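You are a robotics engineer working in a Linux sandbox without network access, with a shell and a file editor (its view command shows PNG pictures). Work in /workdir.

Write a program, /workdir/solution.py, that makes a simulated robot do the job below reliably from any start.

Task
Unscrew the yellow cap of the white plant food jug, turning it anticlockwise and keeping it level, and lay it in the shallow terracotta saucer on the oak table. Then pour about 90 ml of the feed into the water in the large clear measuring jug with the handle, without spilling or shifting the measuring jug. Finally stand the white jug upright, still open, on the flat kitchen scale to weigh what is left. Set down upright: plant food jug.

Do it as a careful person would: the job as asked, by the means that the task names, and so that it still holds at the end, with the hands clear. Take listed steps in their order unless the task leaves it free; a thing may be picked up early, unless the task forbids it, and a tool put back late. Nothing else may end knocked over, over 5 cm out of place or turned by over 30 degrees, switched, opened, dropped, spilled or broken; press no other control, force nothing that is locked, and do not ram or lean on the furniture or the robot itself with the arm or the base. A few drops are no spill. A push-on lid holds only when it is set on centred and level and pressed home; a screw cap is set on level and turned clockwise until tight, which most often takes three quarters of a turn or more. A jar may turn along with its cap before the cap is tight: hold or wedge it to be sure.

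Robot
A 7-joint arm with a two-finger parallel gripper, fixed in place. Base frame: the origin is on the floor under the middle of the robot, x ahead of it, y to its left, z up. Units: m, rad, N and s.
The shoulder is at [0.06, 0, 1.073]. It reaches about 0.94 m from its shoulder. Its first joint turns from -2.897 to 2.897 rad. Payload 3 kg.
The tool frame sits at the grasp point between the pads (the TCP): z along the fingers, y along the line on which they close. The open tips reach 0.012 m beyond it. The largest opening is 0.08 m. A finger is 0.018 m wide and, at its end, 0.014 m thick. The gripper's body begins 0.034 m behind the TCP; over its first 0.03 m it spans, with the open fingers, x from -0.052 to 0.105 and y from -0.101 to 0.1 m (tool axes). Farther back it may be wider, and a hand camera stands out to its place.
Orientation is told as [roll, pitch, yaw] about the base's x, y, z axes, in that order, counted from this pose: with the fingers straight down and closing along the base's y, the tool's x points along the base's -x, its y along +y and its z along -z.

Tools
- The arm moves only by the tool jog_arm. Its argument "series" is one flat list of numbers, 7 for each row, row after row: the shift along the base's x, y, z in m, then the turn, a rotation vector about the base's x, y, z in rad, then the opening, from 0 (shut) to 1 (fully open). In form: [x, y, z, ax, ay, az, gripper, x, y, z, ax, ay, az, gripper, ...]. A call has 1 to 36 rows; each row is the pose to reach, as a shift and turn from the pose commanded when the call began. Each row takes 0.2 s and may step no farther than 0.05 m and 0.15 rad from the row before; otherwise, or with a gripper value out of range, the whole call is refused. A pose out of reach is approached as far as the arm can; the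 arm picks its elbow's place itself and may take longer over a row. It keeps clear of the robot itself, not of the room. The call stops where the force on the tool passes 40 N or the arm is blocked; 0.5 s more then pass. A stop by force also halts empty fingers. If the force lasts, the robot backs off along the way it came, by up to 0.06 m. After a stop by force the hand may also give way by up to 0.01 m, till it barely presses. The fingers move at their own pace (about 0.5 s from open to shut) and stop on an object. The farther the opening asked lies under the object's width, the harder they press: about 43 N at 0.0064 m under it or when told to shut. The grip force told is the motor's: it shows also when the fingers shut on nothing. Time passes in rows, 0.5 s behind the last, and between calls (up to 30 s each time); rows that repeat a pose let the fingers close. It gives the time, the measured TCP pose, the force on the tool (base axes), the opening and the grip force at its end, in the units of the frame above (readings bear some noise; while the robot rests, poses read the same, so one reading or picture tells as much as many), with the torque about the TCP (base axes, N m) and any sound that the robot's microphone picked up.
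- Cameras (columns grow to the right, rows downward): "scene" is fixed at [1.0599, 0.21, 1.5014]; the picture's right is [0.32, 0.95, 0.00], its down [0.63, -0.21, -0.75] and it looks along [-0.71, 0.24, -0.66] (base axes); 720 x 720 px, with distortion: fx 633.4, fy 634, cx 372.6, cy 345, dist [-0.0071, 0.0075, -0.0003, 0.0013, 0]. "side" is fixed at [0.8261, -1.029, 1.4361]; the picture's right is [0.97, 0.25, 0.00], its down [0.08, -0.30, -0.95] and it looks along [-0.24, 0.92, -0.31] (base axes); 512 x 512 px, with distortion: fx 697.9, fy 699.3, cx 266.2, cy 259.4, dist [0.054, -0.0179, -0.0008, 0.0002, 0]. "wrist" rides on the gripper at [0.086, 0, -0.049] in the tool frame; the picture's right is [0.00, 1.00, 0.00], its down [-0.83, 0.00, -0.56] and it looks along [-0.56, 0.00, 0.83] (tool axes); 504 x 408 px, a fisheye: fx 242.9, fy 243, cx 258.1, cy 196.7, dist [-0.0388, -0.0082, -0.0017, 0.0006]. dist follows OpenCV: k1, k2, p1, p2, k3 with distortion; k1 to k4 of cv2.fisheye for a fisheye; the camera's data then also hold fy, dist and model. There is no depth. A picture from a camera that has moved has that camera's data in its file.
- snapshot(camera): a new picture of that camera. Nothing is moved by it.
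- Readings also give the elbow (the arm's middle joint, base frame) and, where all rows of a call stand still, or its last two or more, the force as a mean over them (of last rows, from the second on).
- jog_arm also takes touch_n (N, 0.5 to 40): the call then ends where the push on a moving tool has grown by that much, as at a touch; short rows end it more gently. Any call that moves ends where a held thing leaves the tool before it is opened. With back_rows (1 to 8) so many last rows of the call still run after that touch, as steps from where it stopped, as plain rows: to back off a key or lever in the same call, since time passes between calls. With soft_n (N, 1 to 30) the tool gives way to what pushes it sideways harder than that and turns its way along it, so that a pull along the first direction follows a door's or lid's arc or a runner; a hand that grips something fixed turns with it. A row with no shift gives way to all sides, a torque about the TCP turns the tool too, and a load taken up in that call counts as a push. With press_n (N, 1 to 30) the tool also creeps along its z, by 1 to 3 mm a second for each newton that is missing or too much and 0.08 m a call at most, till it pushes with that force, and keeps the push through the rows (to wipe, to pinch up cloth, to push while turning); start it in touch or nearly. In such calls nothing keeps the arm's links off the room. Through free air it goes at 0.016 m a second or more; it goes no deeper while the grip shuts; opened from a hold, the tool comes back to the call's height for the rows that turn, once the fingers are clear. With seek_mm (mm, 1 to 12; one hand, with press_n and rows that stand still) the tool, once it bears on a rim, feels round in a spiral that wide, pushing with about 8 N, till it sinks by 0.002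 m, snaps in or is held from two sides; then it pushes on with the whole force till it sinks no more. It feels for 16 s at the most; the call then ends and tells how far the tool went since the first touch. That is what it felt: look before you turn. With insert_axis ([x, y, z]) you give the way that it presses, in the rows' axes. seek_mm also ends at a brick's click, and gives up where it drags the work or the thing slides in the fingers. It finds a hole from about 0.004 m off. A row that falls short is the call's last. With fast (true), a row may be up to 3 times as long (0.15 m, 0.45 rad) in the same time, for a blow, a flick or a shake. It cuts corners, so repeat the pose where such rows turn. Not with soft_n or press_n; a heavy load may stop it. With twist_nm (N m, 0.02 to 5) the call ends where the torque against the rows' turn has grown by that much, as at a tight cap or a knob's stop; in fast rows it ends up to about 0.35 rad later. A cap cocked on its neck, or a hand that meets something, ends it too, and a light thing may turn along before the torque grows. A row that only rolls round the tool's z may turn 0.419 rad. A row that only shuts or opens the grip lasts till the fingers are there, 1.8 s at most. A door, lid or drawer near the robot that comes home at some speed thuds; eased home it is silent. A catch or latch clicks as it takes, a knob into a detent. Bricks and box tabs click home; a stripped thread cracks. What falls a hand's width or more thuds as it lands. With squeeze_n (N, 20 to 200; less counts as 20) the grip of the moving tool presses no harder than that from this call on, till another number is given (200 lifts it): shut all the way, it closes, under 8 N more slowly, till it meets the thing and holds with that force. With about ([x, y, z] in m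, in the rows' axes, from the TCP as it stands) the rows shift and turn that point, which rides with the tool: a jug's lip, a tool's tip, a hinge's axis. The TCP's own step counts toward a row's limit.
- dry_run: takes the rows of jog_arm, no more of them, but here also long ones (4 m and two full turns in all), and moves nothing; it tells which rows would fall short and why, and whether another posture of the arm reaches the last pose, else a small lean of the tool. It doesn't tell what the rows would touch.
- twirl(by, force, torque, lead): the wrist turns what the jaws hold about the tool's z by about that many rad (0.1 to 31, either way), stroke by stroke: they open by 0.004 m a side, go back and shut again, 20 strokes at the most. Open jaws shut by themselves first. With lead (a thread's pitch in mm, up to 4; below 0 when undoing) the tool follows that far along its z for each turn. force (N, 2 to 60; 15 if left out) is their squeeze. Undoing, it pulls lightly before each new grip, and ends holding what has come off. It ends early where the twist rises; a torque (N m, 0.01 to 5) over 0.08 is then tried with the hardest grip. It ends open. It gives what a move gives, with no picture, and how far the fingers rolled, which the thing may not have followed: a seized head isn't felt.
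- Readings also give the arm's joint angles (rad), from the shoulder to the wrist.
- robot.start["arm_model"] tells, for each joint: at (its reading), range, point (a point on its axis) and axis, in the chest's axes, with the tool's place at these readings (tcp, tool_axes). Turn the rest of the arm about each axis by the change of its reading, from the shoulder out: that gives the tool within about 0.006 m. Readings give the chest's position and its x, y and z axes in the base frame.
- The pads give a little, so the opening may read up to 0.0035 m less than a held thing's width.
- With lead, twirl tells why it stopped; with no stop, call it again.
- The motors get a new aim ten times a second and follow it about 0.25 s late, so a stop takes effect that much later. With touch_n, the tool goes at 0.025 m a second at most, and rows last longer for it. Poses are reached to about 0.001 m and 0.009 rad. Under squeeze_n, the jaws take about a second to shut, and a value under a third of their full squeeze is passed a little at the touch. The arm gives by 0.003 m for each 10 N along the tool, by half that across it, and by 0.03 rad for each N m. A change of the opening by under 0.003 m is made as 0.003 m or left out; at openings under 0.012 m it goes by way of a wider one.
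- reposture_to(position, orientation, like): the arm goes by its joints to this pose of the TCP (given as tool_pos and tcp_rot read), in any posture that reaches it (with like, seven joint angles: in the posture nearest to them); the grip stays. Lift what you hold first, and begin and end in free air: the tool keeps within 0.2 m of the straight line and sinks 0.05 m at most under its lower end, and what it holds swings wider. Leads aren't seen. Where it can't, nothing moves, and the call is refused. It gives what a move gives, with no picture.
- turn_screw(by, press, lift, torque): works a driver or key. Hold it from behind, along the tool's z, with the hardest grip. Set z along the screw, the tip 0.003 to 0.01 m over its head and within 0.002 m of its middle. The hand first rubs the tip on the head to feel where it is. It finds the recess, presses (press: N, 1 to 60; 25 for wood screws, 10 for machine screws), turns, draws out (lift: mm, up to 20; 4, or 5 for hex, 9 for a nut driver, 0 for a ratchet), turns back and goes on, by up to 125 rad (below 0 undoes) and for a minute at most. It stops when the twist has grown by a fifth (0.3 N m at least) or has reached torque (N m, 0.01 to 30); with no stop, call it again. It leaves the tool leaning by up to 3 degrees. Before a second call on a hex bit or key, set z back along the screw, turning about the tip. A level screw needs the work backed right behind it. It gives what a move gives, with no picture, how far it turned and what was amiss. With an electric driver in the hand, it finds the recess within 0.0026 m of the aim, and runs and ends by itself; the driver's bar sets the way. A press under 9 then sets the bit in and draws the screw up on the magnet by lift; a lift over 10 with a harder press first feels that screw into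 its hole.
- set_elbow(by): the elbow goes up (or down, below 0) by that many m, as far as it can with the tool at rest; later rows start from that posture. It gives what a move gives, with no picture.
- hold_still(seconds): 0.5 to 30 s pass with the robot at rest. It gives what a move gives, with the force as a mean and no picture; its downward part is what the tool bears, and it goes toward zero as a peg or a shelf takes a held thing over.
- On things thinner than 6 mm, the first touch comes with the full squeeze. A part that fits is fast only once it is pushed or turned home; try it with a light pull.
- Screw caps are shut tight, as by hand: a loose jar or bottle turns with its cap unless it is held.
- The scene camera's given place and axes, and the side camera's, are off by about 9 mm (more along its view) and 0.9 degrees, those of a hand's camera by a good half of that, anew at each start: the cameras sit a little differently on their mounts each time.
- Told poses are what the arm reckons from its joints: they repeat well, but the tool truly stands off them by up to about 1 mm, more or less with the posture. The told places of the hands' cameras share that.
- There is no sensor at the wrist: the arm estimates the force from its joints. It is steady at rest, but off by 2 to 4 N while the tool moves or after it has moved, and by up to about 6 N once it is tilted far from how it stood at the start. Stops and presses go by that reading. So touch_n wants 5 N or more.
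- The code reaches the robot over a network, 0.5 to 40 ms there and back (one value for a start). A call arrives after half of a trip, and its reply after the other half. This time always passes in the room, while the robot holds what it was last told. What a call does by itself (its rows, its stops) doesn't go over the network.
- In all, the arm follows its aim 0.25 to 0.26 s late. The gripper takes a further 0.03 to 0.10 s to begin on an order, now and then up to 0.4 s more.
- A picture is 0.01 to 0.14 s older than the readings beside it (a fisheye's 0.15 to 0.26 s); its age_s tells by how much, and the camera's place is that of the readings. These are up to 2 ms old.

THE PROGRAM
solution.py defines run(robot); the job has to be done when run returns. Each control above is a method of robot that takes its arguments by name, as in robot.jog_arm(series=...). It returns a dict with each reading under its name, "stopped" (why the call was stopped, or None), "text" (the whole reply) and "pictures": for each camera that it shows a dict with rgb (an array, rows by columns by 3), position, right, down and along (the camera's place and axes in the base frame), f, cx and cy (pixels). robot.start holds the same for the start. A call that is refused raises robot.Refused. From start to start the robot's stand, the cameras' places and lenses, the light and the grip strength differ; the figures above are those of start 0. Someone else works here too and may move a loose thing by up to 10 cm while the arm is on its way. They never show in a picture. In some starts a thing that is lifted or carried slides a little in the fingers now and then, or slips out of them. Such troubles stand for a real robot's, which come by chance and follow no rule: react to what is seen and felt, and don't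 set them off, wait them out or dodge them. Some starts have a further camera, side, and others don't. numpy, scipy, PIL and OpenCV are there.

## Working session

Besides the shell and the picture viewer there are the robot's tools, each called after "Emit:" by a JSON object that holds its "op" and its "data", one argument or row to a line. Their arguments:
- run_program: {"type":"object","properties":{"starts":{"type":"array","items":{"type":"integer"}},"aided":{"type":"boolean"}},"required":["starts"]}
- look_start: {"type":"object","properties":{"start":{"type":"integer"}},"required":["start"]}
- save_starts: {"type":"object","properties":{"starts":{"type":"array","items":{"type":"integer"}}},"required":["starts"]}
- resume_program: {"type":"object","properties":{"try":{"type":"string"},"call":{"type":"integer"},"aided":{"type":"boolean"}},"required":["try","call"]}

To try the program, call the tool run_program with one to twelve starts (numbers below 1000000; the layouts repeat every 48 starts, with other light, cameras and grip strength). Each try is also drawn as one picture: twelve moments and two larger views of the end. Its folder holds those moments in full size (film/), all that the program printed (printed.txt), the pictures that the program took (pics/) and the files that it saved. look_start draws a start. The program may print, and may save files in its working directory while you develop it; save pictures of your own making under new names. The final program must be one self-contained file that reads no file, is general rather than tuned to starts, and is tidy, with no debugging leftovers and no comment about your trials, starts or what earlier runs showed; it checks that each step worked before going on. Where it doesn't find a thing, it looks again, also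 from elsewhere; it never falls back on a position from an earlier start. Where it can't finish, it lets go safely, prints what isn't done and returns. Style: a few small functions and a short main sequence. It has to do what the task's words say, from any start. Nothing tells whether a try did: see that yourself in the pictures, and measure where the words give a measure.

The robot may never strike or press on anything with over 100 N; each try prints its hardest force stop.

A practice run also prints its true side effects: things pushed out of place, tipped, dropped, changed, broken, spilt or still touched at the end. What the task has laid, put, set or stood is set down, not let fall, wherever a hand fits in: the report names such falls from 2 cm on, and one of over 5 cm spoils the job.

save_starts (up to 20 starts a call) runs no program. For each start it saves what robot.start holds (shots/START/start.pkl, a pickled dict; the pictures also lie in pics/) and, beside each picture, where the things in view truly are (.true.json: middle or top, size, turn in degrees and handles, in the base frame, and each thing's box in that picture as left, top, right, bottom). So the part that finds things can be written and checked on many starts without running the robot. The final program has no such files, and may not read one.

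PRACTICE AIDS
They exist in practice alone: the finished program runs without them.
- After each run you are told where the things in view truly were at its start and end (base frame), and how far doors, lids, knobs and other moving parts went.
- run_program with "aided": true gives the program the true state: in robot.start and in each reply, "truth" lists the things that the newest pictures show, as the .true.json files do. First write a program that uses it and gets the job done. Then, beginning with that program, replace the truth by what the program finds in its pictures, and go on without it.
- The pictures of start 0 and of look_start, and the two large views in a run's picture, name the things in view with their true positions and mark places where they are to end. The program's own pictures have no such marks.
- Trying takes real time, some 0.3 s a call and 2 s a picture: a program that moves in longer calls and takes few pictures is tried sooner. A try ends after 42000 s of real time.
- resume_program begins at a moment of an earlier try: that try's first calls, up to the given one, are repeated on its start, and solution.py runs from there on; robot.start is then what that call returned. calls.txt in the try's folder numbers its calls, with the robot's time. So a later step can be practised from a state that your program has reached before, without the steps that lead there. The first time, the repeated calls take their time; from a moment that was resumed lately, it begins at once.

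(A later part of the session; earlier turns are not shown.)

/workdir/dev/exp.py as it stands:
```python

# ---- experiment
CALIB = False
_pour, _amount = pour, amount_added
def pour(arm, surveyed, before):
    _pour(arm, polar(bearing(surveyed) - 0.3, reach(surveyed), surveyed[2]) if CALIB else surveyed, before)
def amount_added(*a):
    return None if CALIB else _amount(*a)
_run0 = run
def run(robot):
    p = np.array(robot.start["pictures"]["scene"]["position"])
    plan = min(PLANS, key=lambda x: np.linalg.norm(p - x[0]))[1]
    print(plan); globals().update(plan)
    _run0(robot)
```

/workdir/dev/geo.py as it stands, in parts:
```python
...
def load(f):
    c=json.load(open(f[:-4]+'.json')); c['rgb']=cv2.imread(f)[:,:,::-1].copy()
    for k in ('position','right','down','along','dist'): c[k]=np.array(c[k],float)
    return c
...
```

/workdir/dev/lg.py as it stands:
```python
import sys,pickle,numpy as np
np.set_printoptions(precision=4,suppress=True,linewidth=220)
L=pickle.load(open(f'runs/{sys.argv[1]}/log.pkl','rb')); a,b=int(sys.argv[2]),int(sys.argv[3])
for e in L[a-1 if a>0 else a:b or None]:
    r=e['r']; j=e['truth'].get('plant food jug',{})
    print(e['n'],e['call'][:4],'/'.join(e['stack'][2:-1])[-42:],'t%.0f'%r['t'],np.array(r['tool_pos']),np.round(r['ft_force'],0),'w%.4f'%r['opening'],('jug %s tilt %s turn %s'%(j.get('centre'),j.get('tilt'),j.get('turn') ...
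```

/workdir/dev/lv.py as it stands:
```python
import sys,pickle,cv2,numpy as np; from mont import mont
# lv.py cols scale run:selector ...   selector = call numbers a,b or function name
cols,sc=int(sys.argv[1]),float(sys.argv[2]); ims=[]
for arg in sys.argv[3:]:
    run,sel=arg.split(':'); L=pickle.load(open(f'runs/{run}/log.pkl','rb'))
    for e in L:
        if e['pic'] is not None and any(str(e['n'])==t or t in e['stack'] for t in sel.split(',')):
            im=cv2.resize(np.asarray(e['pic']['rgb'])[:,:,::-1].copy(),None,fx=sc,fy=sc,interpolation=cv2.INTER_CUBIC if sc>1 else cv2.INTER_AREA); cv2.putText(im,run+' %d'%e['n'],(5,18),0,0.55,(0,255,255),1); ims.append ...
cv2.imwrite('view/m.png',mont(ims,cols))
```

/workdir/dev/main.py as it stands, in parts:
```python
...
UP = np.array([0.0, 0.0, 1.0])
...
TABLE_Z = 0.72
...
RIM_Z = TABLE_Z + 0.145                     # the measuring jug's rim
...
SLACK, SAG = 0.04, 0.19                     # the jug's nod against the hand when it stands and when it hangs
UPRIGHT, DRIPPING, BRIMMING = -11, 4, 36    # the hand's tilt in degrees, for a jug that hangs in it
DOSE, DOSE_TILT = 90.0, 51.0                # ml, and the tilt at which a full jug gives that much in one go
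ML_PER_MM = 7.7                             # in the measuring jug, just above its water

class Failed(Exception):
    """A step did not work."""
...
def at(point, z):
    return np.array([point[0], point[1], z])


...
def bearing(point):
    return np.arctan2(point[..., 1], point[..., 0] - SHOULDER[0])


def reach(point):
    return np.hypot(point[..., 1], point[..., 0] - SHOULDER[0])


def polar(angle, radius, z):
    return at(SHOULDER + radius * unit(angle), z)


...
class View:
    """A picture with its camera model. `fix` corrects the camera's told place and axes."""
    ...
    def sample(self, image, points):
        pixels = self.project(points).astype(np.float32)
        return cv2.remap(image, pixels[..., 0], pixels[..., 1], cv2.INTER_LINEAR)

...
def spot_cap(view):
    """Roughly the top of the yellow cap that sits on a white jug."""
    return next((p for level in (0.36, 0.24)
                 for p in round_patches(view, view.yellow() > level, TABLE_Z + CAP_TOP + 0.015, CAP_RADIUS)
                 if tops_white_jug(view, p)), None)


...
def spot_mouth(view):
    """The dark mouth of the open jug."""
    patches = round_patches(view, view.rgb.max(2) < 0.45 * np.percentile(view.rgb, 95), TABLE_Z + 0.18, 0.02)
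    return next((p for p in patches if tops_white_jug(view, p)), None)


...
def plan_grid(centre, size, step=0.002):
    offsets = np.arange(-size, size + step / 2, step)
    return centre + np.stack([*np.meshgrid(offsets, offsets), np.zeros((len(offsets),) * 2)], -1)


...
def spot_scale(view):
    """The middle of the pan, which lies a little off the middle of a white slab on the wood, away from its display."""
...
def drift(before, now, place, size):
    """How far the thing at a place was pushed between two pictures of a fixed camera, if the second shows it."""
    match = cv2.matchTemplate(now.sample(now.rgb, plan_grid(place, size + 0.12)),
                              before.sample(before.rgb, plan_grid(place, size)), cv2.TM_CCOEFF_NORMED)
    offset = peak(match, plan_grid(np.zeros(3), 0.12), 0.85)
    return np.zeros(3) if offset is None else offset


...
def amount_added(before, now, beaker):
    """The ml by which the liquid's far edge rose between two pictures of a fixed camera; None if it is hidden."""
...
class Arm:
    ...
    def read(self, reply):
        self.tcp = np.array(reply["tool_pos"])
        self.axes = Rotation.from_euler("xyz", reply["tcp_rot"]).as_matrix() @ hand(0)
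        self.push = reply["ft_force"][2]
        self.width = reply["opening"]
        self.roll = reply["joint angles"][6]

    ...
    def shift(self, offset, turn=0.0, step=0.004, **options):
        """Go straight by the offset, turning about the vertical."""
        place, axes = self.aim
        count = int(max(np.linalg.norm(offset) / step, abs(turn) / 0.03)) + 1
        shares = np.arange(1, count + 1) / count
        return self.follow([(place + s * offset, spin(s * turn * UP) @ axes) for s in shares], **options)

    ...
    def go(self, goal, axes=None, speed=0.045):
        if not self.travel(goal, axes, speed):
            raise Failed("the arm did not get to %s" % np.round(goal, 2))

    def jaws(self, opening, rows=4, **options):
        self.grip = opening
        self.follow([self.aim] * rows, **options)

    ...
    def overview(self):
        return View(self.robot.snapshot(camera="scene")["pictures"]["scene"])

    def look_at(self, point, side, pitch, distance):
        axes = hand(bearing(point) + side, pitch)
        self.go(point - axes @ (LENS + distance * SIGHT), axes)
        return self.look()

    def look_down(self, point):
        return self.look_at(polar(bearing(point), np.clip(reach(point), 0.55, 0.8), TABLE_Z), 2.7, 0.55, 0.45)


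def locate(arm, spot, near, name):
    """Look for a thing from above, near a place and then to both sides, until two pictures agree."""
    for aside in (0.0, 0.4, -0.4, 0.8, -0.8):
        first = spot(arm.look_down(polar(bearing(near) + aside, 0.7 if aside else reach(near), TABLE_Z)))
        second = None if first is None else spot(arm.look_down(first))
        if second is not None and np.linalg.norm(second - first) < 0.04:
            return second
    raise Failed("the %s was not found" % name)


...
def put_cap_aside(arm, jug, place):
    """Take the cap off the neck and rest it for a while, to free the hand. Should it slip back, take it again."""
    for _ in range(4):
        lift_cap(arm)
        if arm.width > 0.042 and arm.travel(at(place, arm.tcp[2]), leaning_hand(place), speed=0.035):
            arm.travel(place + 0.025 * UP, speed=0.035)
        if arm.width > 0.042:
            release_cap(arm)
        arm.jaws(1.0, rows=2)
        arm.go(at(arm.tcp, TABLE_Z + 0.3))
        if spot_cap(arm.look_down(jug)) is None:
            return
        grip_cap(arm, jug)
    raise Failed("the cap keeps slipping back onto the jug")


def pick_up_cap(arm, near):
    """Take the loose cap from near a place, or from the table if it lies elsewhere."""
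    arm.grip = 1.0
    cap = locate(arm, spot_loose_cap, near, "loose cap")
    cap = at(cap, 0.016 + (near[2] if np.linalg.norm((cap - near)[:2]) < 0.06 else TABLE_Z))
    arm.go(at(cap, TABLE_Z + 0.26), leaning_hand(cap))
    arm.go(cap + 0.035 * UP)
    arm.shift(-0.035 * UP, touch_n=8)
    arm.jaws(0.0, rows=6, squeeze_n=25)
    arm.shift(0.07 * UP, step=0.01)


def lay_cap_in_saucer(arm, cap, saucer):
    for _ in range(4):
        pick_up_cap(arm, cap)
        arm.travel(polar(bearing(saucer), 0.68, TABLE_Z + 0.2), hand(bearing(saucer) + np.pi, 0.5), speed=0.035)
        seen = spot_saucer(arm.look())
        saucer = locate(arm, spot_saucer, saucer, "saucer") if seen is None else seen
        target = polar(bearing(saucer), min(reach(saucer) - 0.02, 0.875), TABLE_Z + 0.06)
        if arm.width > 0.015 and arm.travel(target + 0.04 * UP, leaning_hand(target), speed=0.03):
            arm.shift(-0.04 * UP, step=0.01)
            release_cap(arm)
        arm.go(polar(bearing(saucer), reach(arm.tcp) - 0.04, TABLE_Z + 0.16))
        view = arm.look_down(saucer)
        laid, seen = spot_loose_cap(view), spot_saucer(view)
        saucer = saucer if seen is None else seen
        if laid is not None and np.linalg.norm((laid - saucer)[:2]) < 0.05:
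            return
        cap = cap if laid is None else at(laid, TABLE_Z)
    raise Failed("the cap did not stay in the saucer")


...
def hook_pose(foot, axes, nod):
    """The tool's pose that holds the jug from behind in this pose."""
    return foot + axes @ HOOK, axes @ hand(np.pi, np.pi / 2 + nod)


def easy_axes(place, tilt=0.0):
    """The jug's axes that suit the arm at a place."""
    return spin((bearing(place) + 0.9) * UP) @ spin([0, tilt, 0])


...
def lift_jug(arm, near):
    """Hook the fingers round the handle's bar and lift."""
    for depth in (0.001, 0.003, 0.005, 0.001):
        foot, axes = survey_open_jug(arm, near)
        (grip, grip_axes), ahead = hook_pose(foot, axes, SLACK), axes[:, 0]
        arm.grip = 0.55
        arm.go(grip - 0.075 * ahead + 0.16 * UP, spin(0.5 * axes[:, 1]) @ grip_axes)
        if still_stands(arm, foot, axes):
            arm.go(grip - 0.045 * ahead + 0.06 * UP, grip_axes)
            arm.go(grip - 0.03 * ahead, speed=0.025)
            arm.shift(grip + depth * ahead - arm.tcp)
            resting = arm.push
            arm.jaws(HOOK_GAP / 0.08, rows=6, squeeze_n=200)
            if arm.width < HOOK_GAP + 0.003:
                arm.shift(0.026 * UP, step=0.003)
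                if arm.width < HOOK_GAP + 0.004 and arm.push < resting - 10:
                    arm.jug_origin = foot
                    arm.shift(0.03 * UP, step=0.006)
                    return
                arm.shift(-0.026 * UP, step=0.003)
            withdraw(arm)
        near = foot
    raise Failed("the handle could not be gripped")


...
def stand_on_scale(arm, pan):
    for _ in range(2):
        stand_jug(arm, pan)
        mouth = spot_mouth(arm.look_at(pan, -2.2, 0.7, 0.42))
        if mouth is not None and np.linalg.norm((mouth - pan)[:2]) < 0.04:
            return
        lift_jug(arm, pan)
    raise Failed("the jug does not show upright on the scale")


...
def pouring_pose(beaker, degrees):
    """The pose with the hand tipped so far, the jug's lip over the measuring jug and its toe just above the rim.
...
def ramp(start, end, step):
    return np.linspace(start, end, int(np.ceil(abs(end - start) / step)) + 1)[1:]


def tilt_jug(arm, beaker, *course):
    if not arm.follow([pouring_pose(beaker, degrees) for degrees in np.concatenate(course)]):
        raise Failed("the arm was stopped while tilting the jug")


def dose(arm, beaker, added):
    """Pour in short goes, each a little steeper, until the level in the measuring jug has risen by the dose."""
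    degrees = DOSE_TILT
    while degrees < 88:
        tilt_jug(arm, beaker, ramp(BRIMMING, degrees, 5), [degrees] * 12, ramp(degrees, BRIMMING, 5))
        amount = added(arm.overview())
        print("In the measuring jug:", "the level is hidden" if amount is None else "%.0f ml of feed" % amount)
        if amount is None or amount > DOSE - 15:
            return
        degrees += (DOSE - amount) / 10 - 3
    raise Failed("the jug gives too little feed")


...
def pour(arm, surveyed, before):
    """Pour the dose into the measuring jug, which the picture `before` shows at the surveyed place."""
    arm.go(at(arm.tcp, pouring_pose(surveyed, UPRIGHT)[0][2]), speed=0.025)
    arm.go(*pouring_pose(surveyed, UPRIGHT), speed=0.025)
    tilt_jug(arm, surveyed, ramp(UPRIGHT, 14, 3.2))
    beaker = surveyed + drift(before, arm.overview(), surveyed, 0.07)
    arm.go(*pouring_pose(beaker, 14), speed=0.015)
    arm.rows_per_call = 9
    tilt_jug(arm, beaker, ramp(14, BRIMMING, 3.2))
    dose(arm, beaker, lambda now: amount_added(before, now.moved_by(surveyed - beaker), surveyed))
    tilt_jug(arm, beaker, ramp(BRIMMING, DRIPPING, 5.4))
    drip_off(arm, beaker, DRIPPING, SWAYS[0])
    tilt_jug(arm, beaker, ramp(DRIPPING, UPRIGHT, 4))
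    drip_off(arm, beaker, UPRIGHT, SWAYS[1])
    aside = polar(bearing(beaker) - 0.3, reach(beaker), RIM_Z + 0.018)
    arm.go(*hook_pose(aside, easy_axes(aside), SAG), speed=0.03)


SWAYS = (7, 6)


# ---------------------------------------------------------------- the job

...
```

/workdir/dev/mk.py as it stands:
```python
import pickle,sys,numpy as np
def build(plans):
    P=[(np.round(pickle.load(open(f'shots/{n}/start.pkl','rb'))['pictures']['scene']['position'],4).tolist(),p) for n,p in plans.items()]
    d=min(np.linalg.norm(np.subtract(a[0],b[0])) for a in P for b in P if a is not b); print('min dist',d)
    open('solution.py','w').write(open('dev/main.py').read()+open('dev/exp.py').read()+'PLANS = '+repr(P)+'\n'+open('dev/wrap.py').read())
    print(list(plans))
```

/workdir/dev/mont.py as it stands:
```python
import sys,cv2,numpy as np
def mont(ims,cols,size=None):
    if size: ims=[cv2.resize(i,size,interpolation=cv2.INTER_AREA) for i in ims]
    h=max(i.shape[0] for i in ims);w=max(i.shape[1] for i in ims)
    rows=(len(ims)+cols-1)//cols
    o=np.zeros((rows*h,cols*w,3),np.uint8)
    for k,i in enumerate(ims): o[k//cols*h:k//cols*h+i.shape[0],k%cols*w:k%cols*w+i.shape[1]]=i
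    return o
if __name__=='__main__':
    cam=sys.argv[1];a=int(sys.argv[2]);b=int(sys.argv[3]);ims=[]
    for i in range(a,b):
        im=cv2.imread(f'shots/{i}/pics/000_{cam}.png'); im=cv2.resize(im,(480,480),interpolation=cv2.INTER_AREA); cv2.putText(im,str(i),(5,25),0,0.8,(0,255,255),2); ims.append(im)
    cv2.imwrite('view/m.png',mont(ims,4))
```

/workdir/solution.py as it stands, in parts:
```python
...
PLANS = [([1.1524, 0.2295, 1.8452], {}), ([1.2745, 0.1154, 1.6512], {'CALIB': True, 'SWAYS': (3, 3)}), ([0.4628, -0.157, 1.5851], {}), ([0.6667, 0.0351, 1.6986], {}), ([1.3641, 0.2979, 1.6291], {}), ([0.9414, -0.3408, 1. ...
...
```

View /workdir/view/m.png

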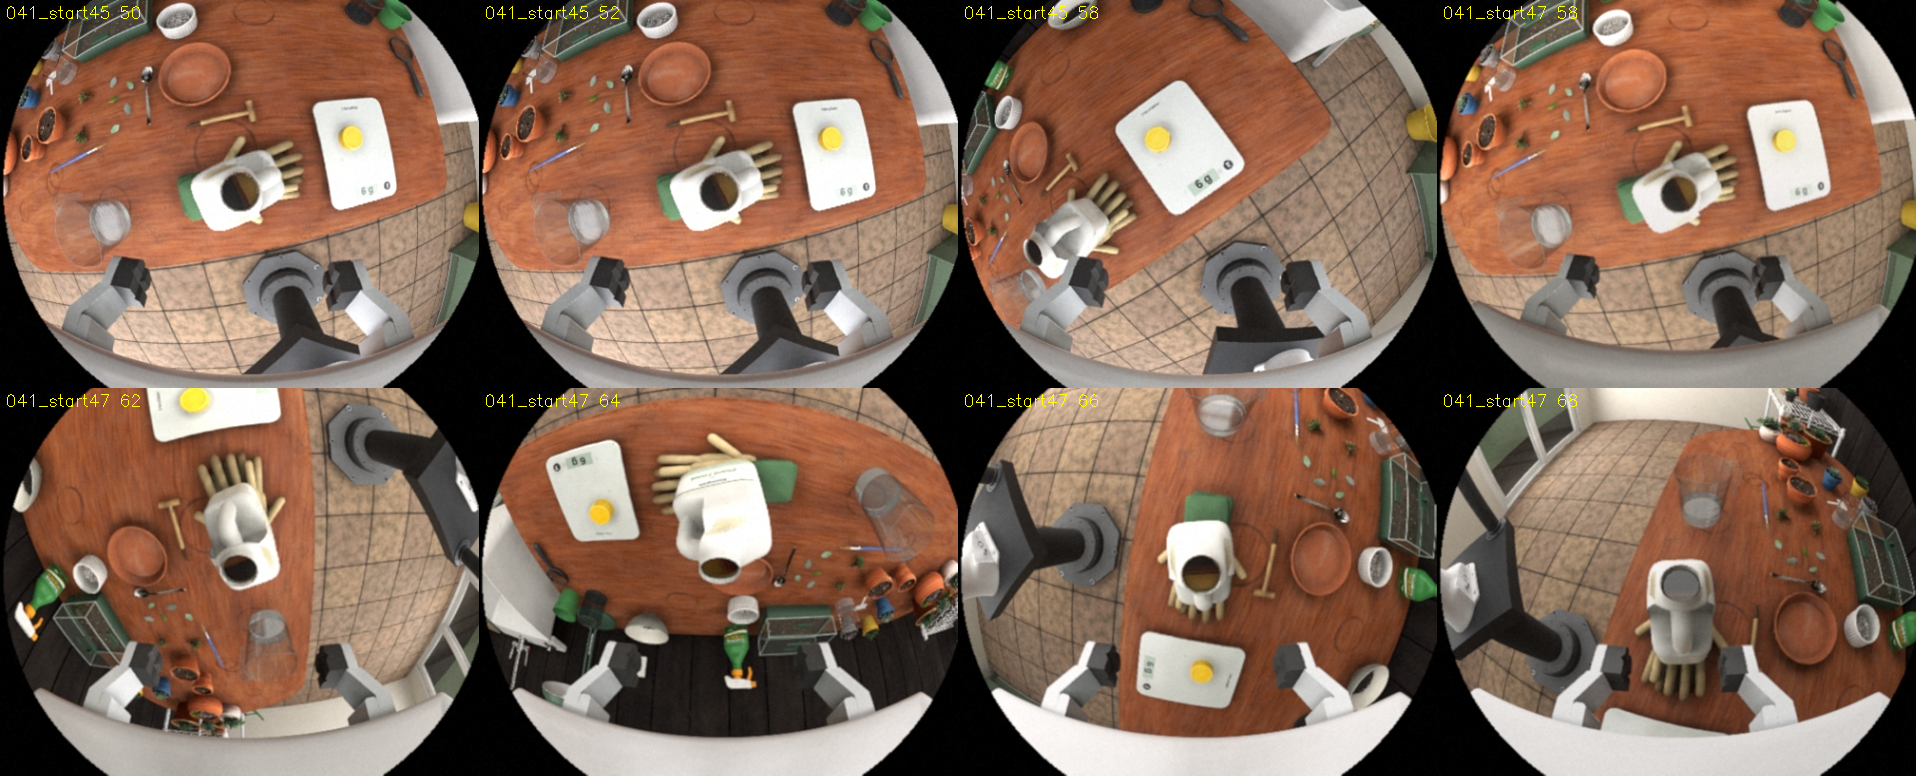

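```bash
cd /workdir; export PYTHONPATH=$PYTHONPATH:dev; python - <<'E'
import pickle,glob,numpy as np
from main import *
np.set_printoptions(precision=3,suppress=True)
G={38:1712,46:1706,48:1701,49:1698,51:1706,52:1702,53:1698,54:1721,55:1728}
for n,g in G.items():
    L=pickle.load(open(f'runs/041_start{n}/log.pkl','rb')); b=next(e['beaker'] for e in L if 'pour' in e['stack'] and e['beaker'] is not None)
    E=[View(e['pic']) for e in L if e['cam']=='scene']
    pan=np.array(L[-1]['truth']['kitchen scale pan']['top'])
    def m(a,c,p,s): return cv2.matchTemplate(c.sample(c.rgb, plan_grid(p, s + 0.12)),a.sample(a.rgb, plan_grid(p, s)), cv2.TM_CCOEFF_NORMED).max()
    W=[View(e['pic'],e['fix']) for e in L if e['cam']=='wrist'][-1]; sc=spot_scale(W)
    print(n,'left jug %.0f ml'%((1829-g)/1.335),'gauge',[None if (a:=amount_added(E[0],v,b)) is None else round(a) for v in E[1:]][-4:],'match beaker %.2f scale %.2f'%(m(E[0],E[1],b,0.07),m(E[0],E[-1],pan,0.12)),drift(E[0],E[1],b,0.07),drift(E[0],E[-1],pan,0.12),'scale seen',None if sc is None else sc-pan)
E
python dev/lg.py 041_start48 70 76 | cut -c1-150; python dev/lg.py 041_start38 31 62 | cut -c1-130 | grep -v snap
```

```text
38 left jug 88 ml gauge [0, 77, None] match beaker 1.00 scale 0.95 [0. 0. 0.] [0. 0. 0.] scale seen [ 0.001 -0.001  0.   ]
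46 left jug 92 ml gauge [None, None, 92] match beaker 0.36 scale 0.98 [0. 0. 0.] [0. 0. 0.] scale seen [0.002 0.003 0.   ]
48 left jug 96 ml gauge [0, 85, None] match beaker 0.99 scale 0.85 [0. 0. 0.] [0. 0. 0.] scale seen [-0.     0.003  0.   ]
49 left jug 98 ml gauge [0, 73, 85, None] match beaker 1.00 scale 0.96 [0. 0. 0.] [0. 0. 0.] scale seen [-0.    -0.001  0.   ]
51 left jug 92 ml gauge [0, 77, None] match beaker 1.00 scale 0.96 [0. 0. 0.] [0. 0. 0.] scale seen [0.001 0.    0.   ]
52 left jug 95 ml gauge [0, 85, None] match beaker 1.00 scale 0.94 [0. 0. 0.] [0. 0. 0.] scale seen [-0.001  0.001  0.   ]
53 left jug 98 ml gauge [0, 77, None] match beaker 1.00 scale 0.96 [0. 0. 0.] [0. 0. 0.] scale seen [-0.     0.001  0.   ]
54 left jug 81 ml gauge [62, 65, 81, 77] match beaker 1.00 scale 0.91 [0. 0. 0.] [0. 0. 0.] scale seen [0.002 0.    0.   ]
55 left jug 76 ml gauge [65, 65, 81, 69] match beaker 0.99 scale 0.94 [0. 0. 0.] [0. 0. 0.] scale seen [ 0.001 -0.001  0.   ]
70 snap run/park_jug/lift_jug/still_stands t124 [0.5413 0.4787 1.0182] [-3.  2. -1.] w0.0437 jug [0.461, 0.531, 0.845] tilt 0 turn None 
71 jog_ run/park_jug/lift_jug/go/travel t126 [0.5149 0.4949 0.918 ] [-4.  2. -2.] w0.0437  
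72 jog_ run/park_jug/lift_jug/go/travel t128 [0.5039 0.5027 0.8586] [-3.  2. -0.] w0.0437  
73 jog_ run/park_jug/lift_jug/shift t130 [0.4781 0.5171 0.8586] [ 1.  0. -1.] w0.0437  
74 jog_ run/park_jug/lift_jug/jaws t132 [0.4782 0.518  0.8586] [ 2.  3. -2.] w0.0076  real 5
75 jog_ run/park_jug/lift_jug/shift t135 [0.477  0.5182 0.8799] [ -3.   3. -20.] w0.0073  real 6
76 jog_ run/park_jug/lift_jug/shift t136 [0.4769 0.5187 0.9108] [ -3.   2. -21.] w0.0073  
31 jog_ run/unscrew_cap t66 [0.3545 0.4955 0.9376] [-1.  2. -0.] w0.0475  real 22
32 jog_ run/put_cap_aside/lift_cap/shift t67 [0.3546 0.4954 0.9462] [0. 2. 0.] w0.0475  
33 jog_ run/put_cap_aside/lift_cap/shift t68 [0.3543 0.4953 0.9677] [-1. -1. -1.] w0.0475  
34 jog_ run/put_cap_aside/travel t72 [0.5442 0.3595 0.9669] [-1.  2. -1.] w0.0475  real 6
35 jog_ run/put_cap_aside/travel t75 [0.5459 0.3595 0.7637] [-0.  2.  0.] w0.0475  real 6
37 jog_ run/put_cap_aside/release_cap/lower/shift t76 [0.546  0.3597 0.7612] [-1.  0.  0.] w0.0475  
38 jog_ run/put_cap_aside/release_cap/lower/shift t76 [0.546  0.3597 0.7591] [-1. -0.  1.] w0.0475  
39 jog_ run/put_cap_aside/release_cap/lower/shift t77 [0.546  0.3598 0.757 ] [-1. -1.  1.] w0.0475  
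40 jog_ run/put_cap_aside/release_cap/lower/shift t78 [0.5463 0.3598 0.7551] [-0. -0.  1.] w0.0475  
41 jog_ run/put_cap_aside/release_cap/lower/shift t78 [0.5459 0.3595 0.7527] [-0. -1.  2.] w0.0475  
42 jog_ run/put_cap_aside/release_cap/lower/shift t79 [0.5461 0.3596 0.7522] [-1. -0.  5.] w0.0475  
43 jog_ run/put_cap_aside/release_cap/lower/shift t80 [0.5461 0.3597 0.7521] [-0. -1.  9.] w0.0475  
44 jog_ run/put_cap_aside/release_cap/jaws t81 [0.546  0.3604 0.7522] [0. 0. 8.] w0.0475  real 5
45 jog_ run/put_cap_aside/release_cap/jaws t83 [0.546  0.3603 0.7522] [-1. -0.  1.] w0.0685  
46 jog_ run/put_cap_aside/release_cap/shift t85 [0.5455 0.3605 0.7691] [ 1.  1. -1.] w0.0685  
48 jog_ run/put_cap_aside/jaws t86 [0.5455 0.3606 0.7691] [ 1.  1. -1.] w0.0800  
49 jog_ run/put_cap_aside/go/travel t89 [0.5451 0.3613 1.0197] [-0.  1. -1.] w0.0800  
50 jog_ /put_cap_aside/look_down/look_at/go/travel t92 [0.3319 0.4796 1.0834] [0. 1. 1.] w0.0800  
52 jog_ run/locate/look_down/look_at/go/travel t93 [0.3303 0.4791 1.0832] [0. 1. 0.] w0.0800  
54 jog_ run/locate/look_down/look_at/go/travel t96 [0.4546 0.6672 1.0832] [-1. -0.  2.] w0.0800  
56 jog_ run/park_jug/look_down/look_at/go/travel t101 [0.6848 0.2546 1.0832] [-1.  1.  0.] w0.0800  real 5
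58 jog_ pen_jug/locate/look_down/look_at/go/travel t105 [0.3309 0.4793 1.0838] [ 0. -1.  2.] w0.0800  real 6
60 jog_ pen_jug/locate/look_down/look_at/go/travel t107 [0.3311 0.4801 1.0838] [-0. -1.  2.] w0.0800  
62 jog_ lift_jug/survey_open_jug/look_at/go/travel t112 [0.385  0.4578 1.0808] [-1.  1.  1.] w0.0800  real 8
```

```bash
cd /workdir; export PYTHONPATH=$PYTHONPATH:dev; python - <<'E'
s=open('dev/main.py').read()
def rep(a,b):
    global s
    assert s.count(a)==1,(s.count(a),a)
    s=s.replace(a,b)
rep('''        if spot_cap(arm.look_down(jug)) is None:
            return
''','''        if not lies_at(spot_cap(arm.look_down(jug)), jug, 0.04):
            return
''')
rep('''def polar(angle''','''def lies_at(found, place, within):
    return found is not None and np.linalg.norm((found - place)[:2]) < within


def polar(angle''')
rep('''        if second is not None and np.linalg.norm(second - first) < 0.04:''','''        if lies_at(second, first, 0.04):''')
rep('''(near[2] if np.linalg.norm((cap - near)[:2]) < 0.06 else TABLE_Z)''','''(near[2] if lies_at(cap, near, 0.06) else TABLE_Z)''')
rep('''        if laid is not None and np.linalg.norm((laid - saucer)[:2]) < 0.05:''','''        if lies_at(laid, saucer, 0.05):''')
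rep('''        mouth = spot_mouth(arm.look_at(pan, -2.2, 0.7, 0.42))
        if mouth is not None and np.linalg.norm((mouth - pan)[:2]) < 0.04:
            return
        lift_jug(arm, pan)
''','''        view = arm.look_at(pan, -2.2, 0.7, 0.42)
        stood, seen = pan, spot_scale(view)
        pan = pan if seen is None else seen
        if lies_at(spot_mouth(view), pan, 0.04):
            return
        lift_jug(arm, stood if lies_at(stood, pan, 0.08) else at(stood, TABLE_Z))
''')
rep('''    for depth in (0.001, 0.003, 0.005, 0.001):''','''    for depth, drop in ((0.001, 0.002), (0.002, 0.005), (0.004, 0.008), (0.002, -0.001)):''')
rep('''hook_pose(foot, axes, SLACK), axes[:, 0]''','''hook_pose(foot - drop * UP, axes, SLACK), axes[:, 0]''')
rep('''                arm.shift(0.026 * UP, step=0.003)''','''                arm.shift((0.026 + drop) * UP, step=0.003)''')
rep('''                arm.shift(-0.026 * UP, step=0.003)''','''                arm.shift(-(0.026 + drop) * UP, step=0.003)''')
rep('''        tilt_jug(arm, beaker, ramp(BRIMMING, degrees, 5), [degrees] * 12, ramp(degrees, BRIMMING, 5))
        amount = added(arm.overview())
        print("In the measuring jug:", "the level is hidden" if amount is None else "%.0f ml of feed" % amount)
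        if amount is None or amount > DOSE - 15:
            return
        degrees += (DOSE - amount) / 10 - 3
''','''        tilt_jug(arm, beaker, ramp(BRIMMING, degrees, 5), [degrees] * 12, ramp(degrees, BRIMMING, 5), [BRIMMING] * 6)
        amount = added(arm.overview())
        print("Feed in the measuring jug:", "its level is hidden." if amount is None else "%.0f ml so far." % amount)
        if amount is None or amount + DRIPS > DOSE - 15:
            return
        degrees += min((DOSE - amount - DRIPS) / 6, 7)
''')
rep('''ML_PER_MM = 7.7 ''','''DRIPS = 8.0                                 # ml that run off the jug's outside after a pour
ML_PER_MM = 7.7 ''')
rep("SWAYS[0]","7"); rep("SWAYS[1]","9"); rep('''SWAYS = (7, 6)


''','')
open('dev/main.py','w').write(s)
E
cat > dev/dry.py <<'E'

# ---- dry experiment: no tilt; optional forced loss of the cap, forced give-up
def pour(arm, surveyed, before):
    arm.go(at(arm.tcp, pouring_pose(surveyed, UPRIGHT)[0][2]), speed=0.025)
    arm.go(*pouring_pose(surveyed, UPRIGHT), speed=0.025)
    if PLAN == 'giveup': raise Failed('test')
    aside = polar(bearing(surveyed) - 0.3, reach(surveyed), RIM_Z + 0.018)
    arm.go(*hook_pose(aside, easy_axes(aside), SAG), speed=0.03)
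_lift_cap = lift_cap
def lift_cap(arm):
    global PLAN
    _lift_cap(arm)
    if PLAN == 'neck':
        PLAN = ''; arm.jaws(0.8); arm.jaws(0.0)
    if PLAN == 'capgiveup':
        arm.go(polar(bearing(arm.tcp) - 0.4, 0.66, arm.tcp[2])); raise Failed('test')
_run0 = run
def run(robot):
    global PLAN
    p = np.array(robot.start["pictures"]["scene"]["position"])
    best = min(PLANS, key=lambda x: np.linalg.norm(p - x[0]))
    PLAN = best[1] if np.linalg.norm(p - best[0]) < 0.001 else ''
    print(PLAN)
    _run0(robot)
E
sed -i "s/def build(plans):/def build(plans,exp='exp'):/; s#open('dev/exp.py')#open(f'dev/{exp}.py')#" dev/mk.py; python - <<'E'
from mk import build
build({50:'neck',56:'neck',57:'giveup',58:'capgiveup'},'dry')
E
python -c "import ast;ast.parse(open('solution.py').read())"
```

```text
min dist 0.349885281199424
[50, 56, 57, 58]
```

Emit:
{"op": "run_program", "data": {
  "starts": [45,47,50,56,57,58,59,60,61,62,63,64],
  "aided": true
}}

```text
start 45: the program ran to its end; ended at 320 s after 178 calls; force stops 0; side effects: none; picture: runs/042_start45/film.png
truly, at the start (base frame, m): plant food jug middle [0.389, 0.531, 0.845], turned -45.0 degrees; measuring jug middle [0.164, 0.743, 0.792], turned 85.0 degrees; kitchen scale pan top [0.593, 0.38, 0.738], turned -45.0 degrees; lid middle [0.389, 0.531, 0.931], turned -45.0 degrees
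truly, at the end (base frame, m): plant food jug middle [0.598, 0.38, 0.831], turned -94.0 degrees; measuring jug middle [0.164, 0.743, 0.792], turned 85.0 degrees; kitchen scale pan top [0.593, 0.38, 0.738], turned -45.0 degrees; kitchen scale tare button middle [0.558, 0.268, 0.739], slid to -0.0 (shut 0.0, open 0.002); kitchen scale middle [0.58, 0.368, 0.729], turned -45.0 degrees
truly, parts that move: kitchen scale tare button slides from 0 (shut) to 2 (open) mm: -0 at the start, -0 to -0 on the way, -0 at the end; small spray bottle trigger turns from 0 (shut) to 20 (open) degrees: -0 at the start, -0 to -0 on the way, -0 at the end

Done.

start 47: the program ran to its end; ended at 310 s after 171 calls; force stops 0; side effects: none; picture: runs/042_start47/film.png
truly, at the start (base frame, m): plant food jug middle [0.389, 0.531, 0.845], turned -45.0 degrees; measuring jug middle [0.164, 0.743, 0.792], turned 85.0 degrees; kitchen scale pan top [0.593, 0.38, 0.738], turned -45.0 degrees; lid middle [0.389, 0.531, 0.931], turned -45.0 degrees
truly, at the end (base frame, m): plant food jug middle [0.592, 0.378, 0.831], turned -93.0 degrees; measuring jug middle [0.164, 0.743, 0.792], turned 85.0 degrees; kitchen scale pan top [0.593, 0.38, 0.738], turned -45.0 degrees; kitchen scale tare button middle [0.558, 0.268, 0.739], slid to -0.0 (shut 0.0, open 0.002); kitchen scale middle [0.58, 0.368, 0.729], turned -45.0 degrees; right work glove middle [0.405, 0.546, 0.744], turned -37.0 degrees
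truly, parts that move: kitchen scale tare button slides from 0 (shut) to 2 (open) mm: -0 at the start, -0 to -0 on the way, -0 at the end

Done.

start 50: the program ran to its end; ended at 364 s after 198 calls; force stops 0; side effects: none; picture: runs/042_start50/film.png
truly, at the start (base frame, m): plant food jug middle [0.353, 0.566, 0.845], turned -45.0 degrees; measuring jug middle [0.128, 0.778, 0.792], turned 85.0 degrees; kitchen scale pan top [0.557, 0.416, 0.738], turned -45.0 degrees; lid middle [0.353, 0.566, 0.931], turned -45.0 degrees; kitchen scale tare button middle [0.522, 0.304, 0.739], slid to -0.0 (shut 0.0, open 0.002)
truly, at the end (base frame, m): plant food jug middle [0.558, 0.416, 0.831], turned -88.0 degrees; measuring jug middle [0.128, 0.778, 0.792], turned 85.0 degrees; kitchen scale pan top [0.557, 0.416, 0.738], turned -45.0 degrees; kitchen scale tare button middle [0.522, 0.304, 0.739], slid to -0.0 (shut 0.0, open 0.002); kitchen scale middle [0.544, 0.403, 0.729], turned -45.0 degrees
truly, parts that move: kitchen scale tare button slides from 0 (shut) to 2 (open) mm: -0 at the start, -0 to -0 on the way, -0 at the end
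neck
Done.

start 56: the program ran to its end; ended at 429 s after 233 calls; force stops 0; side effects: none; picture: runs/042_start56/film.png
truly, at the start (base frame, m): plant food jug middle [0.354, 0.566, 0.845], turned -45.0 degrees; measuring jug middle [0.129, 0.778, 0.792], turned 85.0 degrees; kitchen scale pan top [0.557, 0.416, 0.738], turned -45.0 degrees; lid middle [0.354, 0.566, 0.931], turned -45.0 degrees
truly, at the end (base frame, m): plant food jug middle [0.535, 0.394, 0.831], turned -89.0 degrees; measuring jug middle [0.129, 0.778, 0.792], turned 85.0 degrees; kitchen scale pan top [0.557, 0.416, 0.738], turned -45.0 degrees; kitchen scale tare button middle [0.523, 0.303, 0.739], slid to -0.0 (shut 0.0, open 0.002); kitchen scale middle [0.544, 0.403, 0.729], turned -45.0 degrees
truly, parts that move: kitchen scale tare button slides from 0 (shut) to 2 (open) mm: -0 at the start, -0 to -0 on the way, -0 at the end
neck
Done.

start 57: the program ran to its end; ended at 321 s after 176 calls; force stops 0; side effects: none; picture: runs/042_start57/film.png
truly, at the start (base frame, m): plant food jug middle [0.424, 0.566, 0.845], turned -45.0 degrees; measuring jug middle [0.199, 0.778, 0.792], turned 85.0 degrees; kitchen scale pan top [0.628, 0.416, 0.738], turned -45.0 degrees; lid middle [0.424, 0.566, 0.931], turned -45.0 degrees
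truly, at the end (base frame, m): plant food jug middle [0.714, 0.229, 0.813], turned -109.0 degrees; measuring jug middle [0.199, 0.778, 0.792], turned 85.0 degrees; kitchen scale pan top [0.628, 0.416, 0.738], turned -45.0 degrees; kitchen scale tare button middle [0.593, 0.303, 0.739], slid to -0.0 (shut 0.0, open 0.002); kitchen scale middle [0.615, 0.403, 0.729], turned -45.0 degrees; magnifying glass middle [0.94, 0.368, 0.729], turned 47.0 degrees
truly, parts that move: kitchen scale tare button slides from 0 (shut) to 2 (open) mm: -0 at the start, -0 to -0 on the way, -0 at the end
giveup
Not done: pour the feed, stand the jug on the scale (test).

start 58: the program ran to its end; ended at 174 s after 147 calls; force stops 0; side effects: none; picture: runs/042_start58/film.png
truly, at the start (base frame, m): plant food jug middle [0.354, 0.495, 0.845], turned -45.0 degrees; measuring jug middle [0.129, 0.708, 0.792], turned 85.0 degrees; kitchen scale pan top [0.557, 0.345, 0.738], turned -45.0 degrees; lid middle [0.354, 0.496, 0.931], turned -45.0 degrees; right work glove middle [0.371, 0.511, 0.744], turned -38.0 degrees
truly, at the end (base frame, m): plant food jug middle [0.354, 0.497, 0.845], turned -25.0 degrees; measuring jug middle [0.129, 0.708, 0.792], turned 85.0 degrees; kitchen scale pan top [0.557, 0.345, 0.738], turned -45.0 degrees; lid middle [0.591, 0.392, 0.749], turned -81.0 degrees; kitchen scale middle [0.544, 0.332, 0.729], turned -45.0 degrees; kitchen scale tare button middle [0.523, 0.233, 0.739], slid to -0.0 (shut 0.0, open 0.002); wooden dibber middle [0.436, 0.602, 0.726], turned -45.0 degrees; right work glove middle [0.371, 0.511, 0.744], turned -38.0 degrees; left work glove middle [0.337, 0.484, 0.728], turned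 -45.0 degrees; magnifying glass middle [0.87, 0.297, 0.729], turned 47.0 degrees; plant saucer middle [0.488, 0.7, 0.734], turned -45.0 degrees; teaspoon middle [0.403, 0.771, 0.727], turned 40.0 degrees; desk lamp middle [0.976, 0.502, 0.948], turned -67.0 degrees; grit dish middle [0.587, 0.827, 0.743], turned -45.0 degrees
truly, parts that move: kitchen scale tare button slides from 0 (shut) to 2 (open) mm: -0 at the start, -0 to -0 on the way, -0 at the end
capgiveup
Not done: unscrew the cap, lay the cap in the saucer, pour the feed, stand the jug on the scale (test).

start 59: the program ran to its end; ended at 337 s after 188 calls; force stops 0; side effects: none; picture: runs/042_start59/film.png
truly, at the start (base frame, m): plant food jug middle [0.389, 0.531, 0.845], turned -45.0 degrees; measuring jug middle [0.164, 0.743, 0.792], turned 85.0 degrees; kitchen scale pan top [0.592, 0.381, 0.738], turned -45.0 degrees; lid middle [0.389, 0.531, 0.931], turned -45.0 degrees
truly, at the end (base frame, m): plant food jug middle [0.595, 0.382, 0.831], turned -93.0 degrees; measuring jug middle [0.164, 0.743, 0.792], turned 85.0 degrees; kitchen scale pan top [0.592, 0.381, 0.738], turned -45.0 degrees; kitchen scale tare button middle [0.558, 0.269, 0.739], slid to -0.0 (shut 0.0, open 0.002); kitchen scale middle [0.579, 0.368, 0.729], turned -45.0 degrees; right work glove middle [0.406, 0.547, 0.744], turned -38.0 degrees
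truly, parts that move: kitchen scale tare button slides from 0 (shut) to 2 (open) mm: -0 at the start, -0 to -0 on the way, -0 at the end

98 stop in ['run', 'lay_cap_in_saucer', 'pick_up_cap', 'shift', 'follow'] stopped in row 7: the held thing left the tool; the commande
110 stop in ['run', 'lay_cap_in_saucer', 'pick_up_cap', 'shift', 'follow'] stopped in row 7: the force on the tool changed by as much a
Done.

start 60: the program ran to its end; ended at 377 s after 205 calls; force stops 0; side effects: none; picture: runs/042_start60/film.png
truly, at the start (base frame, m): plant food jug middle [0.46, 0.531, 0.845], turned -45.0 degrees; measuring jug middle [0.235, 0.743, 0.792], turned 85.0 degrees; kitchen scale pan top [0.663, 0.38, 0.738], turned -45.0 degrees; lid middle [0.46, 0.531, 0.931], turned -45.0 degrees; kitchen scale tare button middle [0.629, 0.268, 0.739], slid to -0.0 (shut 0.0, open 0.002)
truly, at the end (base frame, m): plant food jug middle [0.641, 0.356, 0.831], turned -97.0 degrees; measuring jug middle [0.235, 0.743, 0.792], turned 85.0 degrees; kitchen scale pan top [0.663, 0.38, 0.738], turned -45.0 degrees; kitchen scale tare button middle [0.629, 0.268, 0.739], slid to -0.0 (shut 0.0, open 0.002); kitchen scale middle [0.651, 0.368, 0.729], turned -45.0 degrees; right work glove middle [0.476, 0.546, 0.744], turned -38.0 degrees
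truly, parts that move: kitchen scale tare button slides from 0 (shut) to 2 (open) mm: -0 at the start, -0 to -0 on the way, -0 at the end

Done.

start 61: the program ran to its end; ended at 311 s after 171 calls; force stops 0; side effects: none; picture: runs/042_start61/film.png
truly, at the start (base frame, m): plant food jug middle [0.424, 0.495, 0.845], turned -45.0 degrees; measuring jug middle [0.199, 0.708, 0.792], turned 85.0 degrees; kitchen scale pan top [0.628, 0.345, 0.738], turned -45.0 degrees; lid middle [0.424, 0.496, 0.931], turned -45.0 degrees
truly, at the end (base frame, m): plant food jug middle [0.62, 0.344, 0.831], turned -97.0 degrees; measuring jug middle [0.199, 0.708, 0.792], turned 85.0 degrees; kitchen scale pan top [0.628, 0.345, 0.738], turned -45.0 degrees; kitchen scale tare button middle [0.593, 0.233, 0.739], slid to -0.0 (shut 0.0, open 0.002); kitchen scale middle [0.615, 0.332, 0.729], turned -45.0 degrees; right work glove middle [0.441, 0.511, 0.744], turned -38.0 degrees
truly, parts that move: kitchen scale tare button slides from 0 (shut) to 2 (open) mm: -0 at the start, -0 to -0 on the way, -0 at the end; small spray bottle trigger turns from 0 (shut) to 20 (open) degrees: -0 at the start, -0 to -0 on the way, -0 at the end

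Done.

start 62: the program ran to its end; ended at 375 s after 206 calls; force stops 0; side effects: none; picture: runs/042_start62/film.png
truly, at the start (base frame, m): plant food jug middle [0.353, 0.566, 0.845], turned -45.0 degrees; measuring jug middle [0.128, 0.778, 0.792], turned 85.0 degrees; kitchen scale pan top [0.557, 0.416, 0.738], turned -45.0 degrees; lid middle [0.353, 0.566, 0.931], turned -45.0 degrees
truly, at the end (base frame, m): plant food jug middle [0.54, 0.394, 0.831], turned -89.0 degrees; measuring jug middle [0.128, 0.778, 0.792], turned 85.0 degrees; kitchen scale pan top [0.557, 0.416, 0.738], turned -45.0 degrees; kitchen scale tare button middle [0.522, 0.304, 0.739], slid to -0.0 (shut 0.0, open 0.002); kitchen scale middle [0.544, 0.403, 0.729], turned -45.0 degrees
truly, parts that move: kitchen scale tare button slides from 0 (shut) to 2 (open) mm: -0 at the start, -0 to -0 on the way, -0 at the end

Done.

start 63: the program ran to its end; ended at 303 s after 166 calls; force stops 0; side effects: none; picture: runs/042_start63/film.png
truly, at the start (base frame, m): plant food jug middle [0.424, 0.566, 0.845], turned -45.0 degrees; measuring jug middle [0.199, 0.778, 0.792], turned 85.0 degrees; kitchen scale pan top [0.628, 0.416, 0.738], turned -45.0 degrees; lid middle [0.424, 0.566, 0.931], turned -45.0 degrees
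truly, at the end (base frame, m): plant food jug middle [0.631, 0.416, 0.831], turned -92.0 degrees; measuring jug middle [0.199, 0.778, 0.792], turned 85.0 degrees; kitchen scale pan top [0.628, 0.416, 0.738], turned -45.0 degrees; kitchen scale tare button middle [0.593, 0.303, 0.739], slid to -0.0 (shut 0.0, open 0.002); kitchen scale middle [0.615, 0.403, 0.729], turned -45.0 degrees; right work glove middle [0.441, 0.582, 0.744], turned -38.0 degrees
truly, parts that move: kitchen scale tare button slides from 0 (shut) to 2 (open) mm: -0 at the start, -0 to -0 on the way, -0 at the end

Done.

start 64: the program ran to its end; ended at 309 s after 171 calls; force stops 0; side effects: none; picture: runs/042_start64/film.png
truly, at the start (base frame, m): plant food jug middle [0.354, 0.495, 0.845], turned -45.0 degrees; measuring jug middle [0.129, 0.708, 0.792], turned 85.0 degrees; kitchen scale pan top [0.557, 0.345, 0.738], turned -45.0 degrees; lid middle [0.354, 0.496, 0.931], turned -45.0 degrees
truly, at the end (base frame, m): plant food jug middle [0.556, 0.342, 0.831], turned -94.0 degrees; measuring jug middle [0.129, 0.708, 0.792], turned 85.0 degrees; kitchen scale pan top [0.557, 0.345, 0.738], turned -45.0 degrees; kitchen scale tare button middle [0.523, 0.233, 0.739], slid to -0.0 (shut 0.0, open 0.002); kitchen scale middle [0.544, 0.332, 0.729], turned -45.0 degrees; right work glove middle [0.371, 0.511, 0.744], turned -38.0 degrees
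truly, parts that move: kitchen scale tare button slides from 0 (shut) to 2 (open) mm: -0 at the start, -0 to -0 on the way, -0 at the end; small spray bottle trigger turns from 0 (shut) to 20 (open) degrees: -0 at the start, -0 to -0 on the way, -0 at the end; propagator vent slides from 0 (shut) to 33 (open) mm: 0 at the start, 0 to 0 on the way, 0 at the end

Done.
```

```bash
cd /workdir; export PYTHONPATH=$PYTHONPATH:dev; cat > dev/t_scale.py <<'E'
import pickle,glob,sys,numpy as np
from main import *
np.set_printoptions(precision=0,suppress=True)
for run in sorted(sum([glob.glob('runs/'+a) for a in sys.argv[1:]],[])):
    L=pickle.load(open(run+'/log.pkl','rb')); pan=np.array(L[-1]['truth']['kitchen scale pan']['top']); out=[]
    for e in L:
        if e['cam']=='wrist' and e['stack'][-3:]==['stand_on_scale','look_at','look']:
            v=View(e['pic'],e['fix']); s,m=spot_scale(v),spot_mouth(v); j=np.array(e['truth']['plant food jug']['centre'])
            out.append('scale %s mouth %s jug %s'%tuple(None if p is None else (p-pan)[:2]*1e3 for p in (s,m,j)))
    w=[round(e['r']['opening']*1e3,1) for e in L if e['stack'][-3:]==['lift_jug','jaws','follow']]
    print(run[5:],' | '.join(out),w)
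E
python dev/t_scale.py '042_*' '041_*'; python dev/lv.py 4 0.9 042_start{56,60,62,63}:stand_on_scale 2>/dev/null; python - <<'E'
import pickle,cv2,numpy as np
from mont import mont
ims=[]
for n in (56,60,62,63):
    L=pickle.load(open(f'runs/042_start{n}/log.pkl','rb'))
    e=next(e for e in L if e['cam']=='wrist' and e['stack'][-3:]==['stand_on_scale','look_at','look'])
    ims.append(cv2.resize(np.asarray(e['pic']['rgb'])[100:320,140:360,::-1].copy(),None,fx=2,fy=2))
cv2.imwrite('view/m.png',mont(ims,4))
E
```

```text
041_start38 scale [ 1. -1.] mouth [1. 0.] jug [ 0. -1.] [7.7, 8.8]
041_start44 scale [2. 1.] mouth [1. 1.] jug [ 1. -2.] [8.5, 8.1]
041_start45  []
041_start46 scale [2. 3.] mouth [-0.  1.] jug [-1. -2.] [8.3, 7.9]
041_start47  [11.7, 11.8, 11.2, 13.0]
041_start48 scale [-0.  3.] mouth [3. 6.] jug [3. 0.] [7.6, 8.2]
041_start49 scale [-0. -1.] mouth [-0.  2.] jug [-1. -1.] [7.5, 8.1]
041_start51 scale [1. 0.] mouth [2. 8.] jug [2. 4.] [9.0, 9.1]
041_start52 scale [-1.  1.] mouth [-3. -2.] jug [-2. -3.] [7.9, 7.9]
041_start53 scale [-0.  1.] mouth [-1.  4.] jug [0. 3.] [7.3, 8.6]
041_start54 scale [2. 0.] mouth [1. 1.] jug [ 0. -3.] [7.8, 7.3]
041_start55 scale [ 1. -1.] mouth [ 2. -1.] jug [ 1. -1.] [8.9, 8.3]
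042_start45 scale [-26. -25.] mouth [3. 1.] jug [5. 0.] [8.8, 8.8]
042_start47 scale [-2. -1.] mouth [-1. -1.] jug [-1. -2.] [8.2, 7.4]
042_start50 scale [-2. -4.] mouth [ 2. -0.] jug [1. 0.] [8.3, 9.0]
042_start56 scale [-23. -24.] mouth [10.  0.] jug [11. -1.] | scale [1. 1.] mouth [-23. -21.] jug [-22. -22.] [8.1, 8.8, 7.7]
042_start57  [7.7, 7.1]
042_start58  []
042_start59 scale [-23. -24.] mouth [3. 0.] jug [3. 1.] [8.0, 8.6]
042_start60 scale [-27. -25.] mouth [3. 2.] jug [4. 1.] | scale [1. 1.] mouth [-23. -23.] jug [-22. -24.] [9.0, 7.3, 8.4]
042_start61 scale [ 1. -1.] mouth [-8.  0.] jug [-8. -1.] [9.2, 7.0]
042_start62 scale [-24. -23.] mouth [4. 5.] jug [4. 2.] | scale [4. 3.] mouth [-16. -19.] jug [-17. -22.] [8.0, 8.7, 7.6]
042_start63 scale [-25. -24.] mouth [3. 2.] jug [3. 0.] [8.4, 7.2]
042_start64 scale [ 1. -0.] mouth [-2. -1.] jug [-1. -3.] [8.3, 8.8]
```

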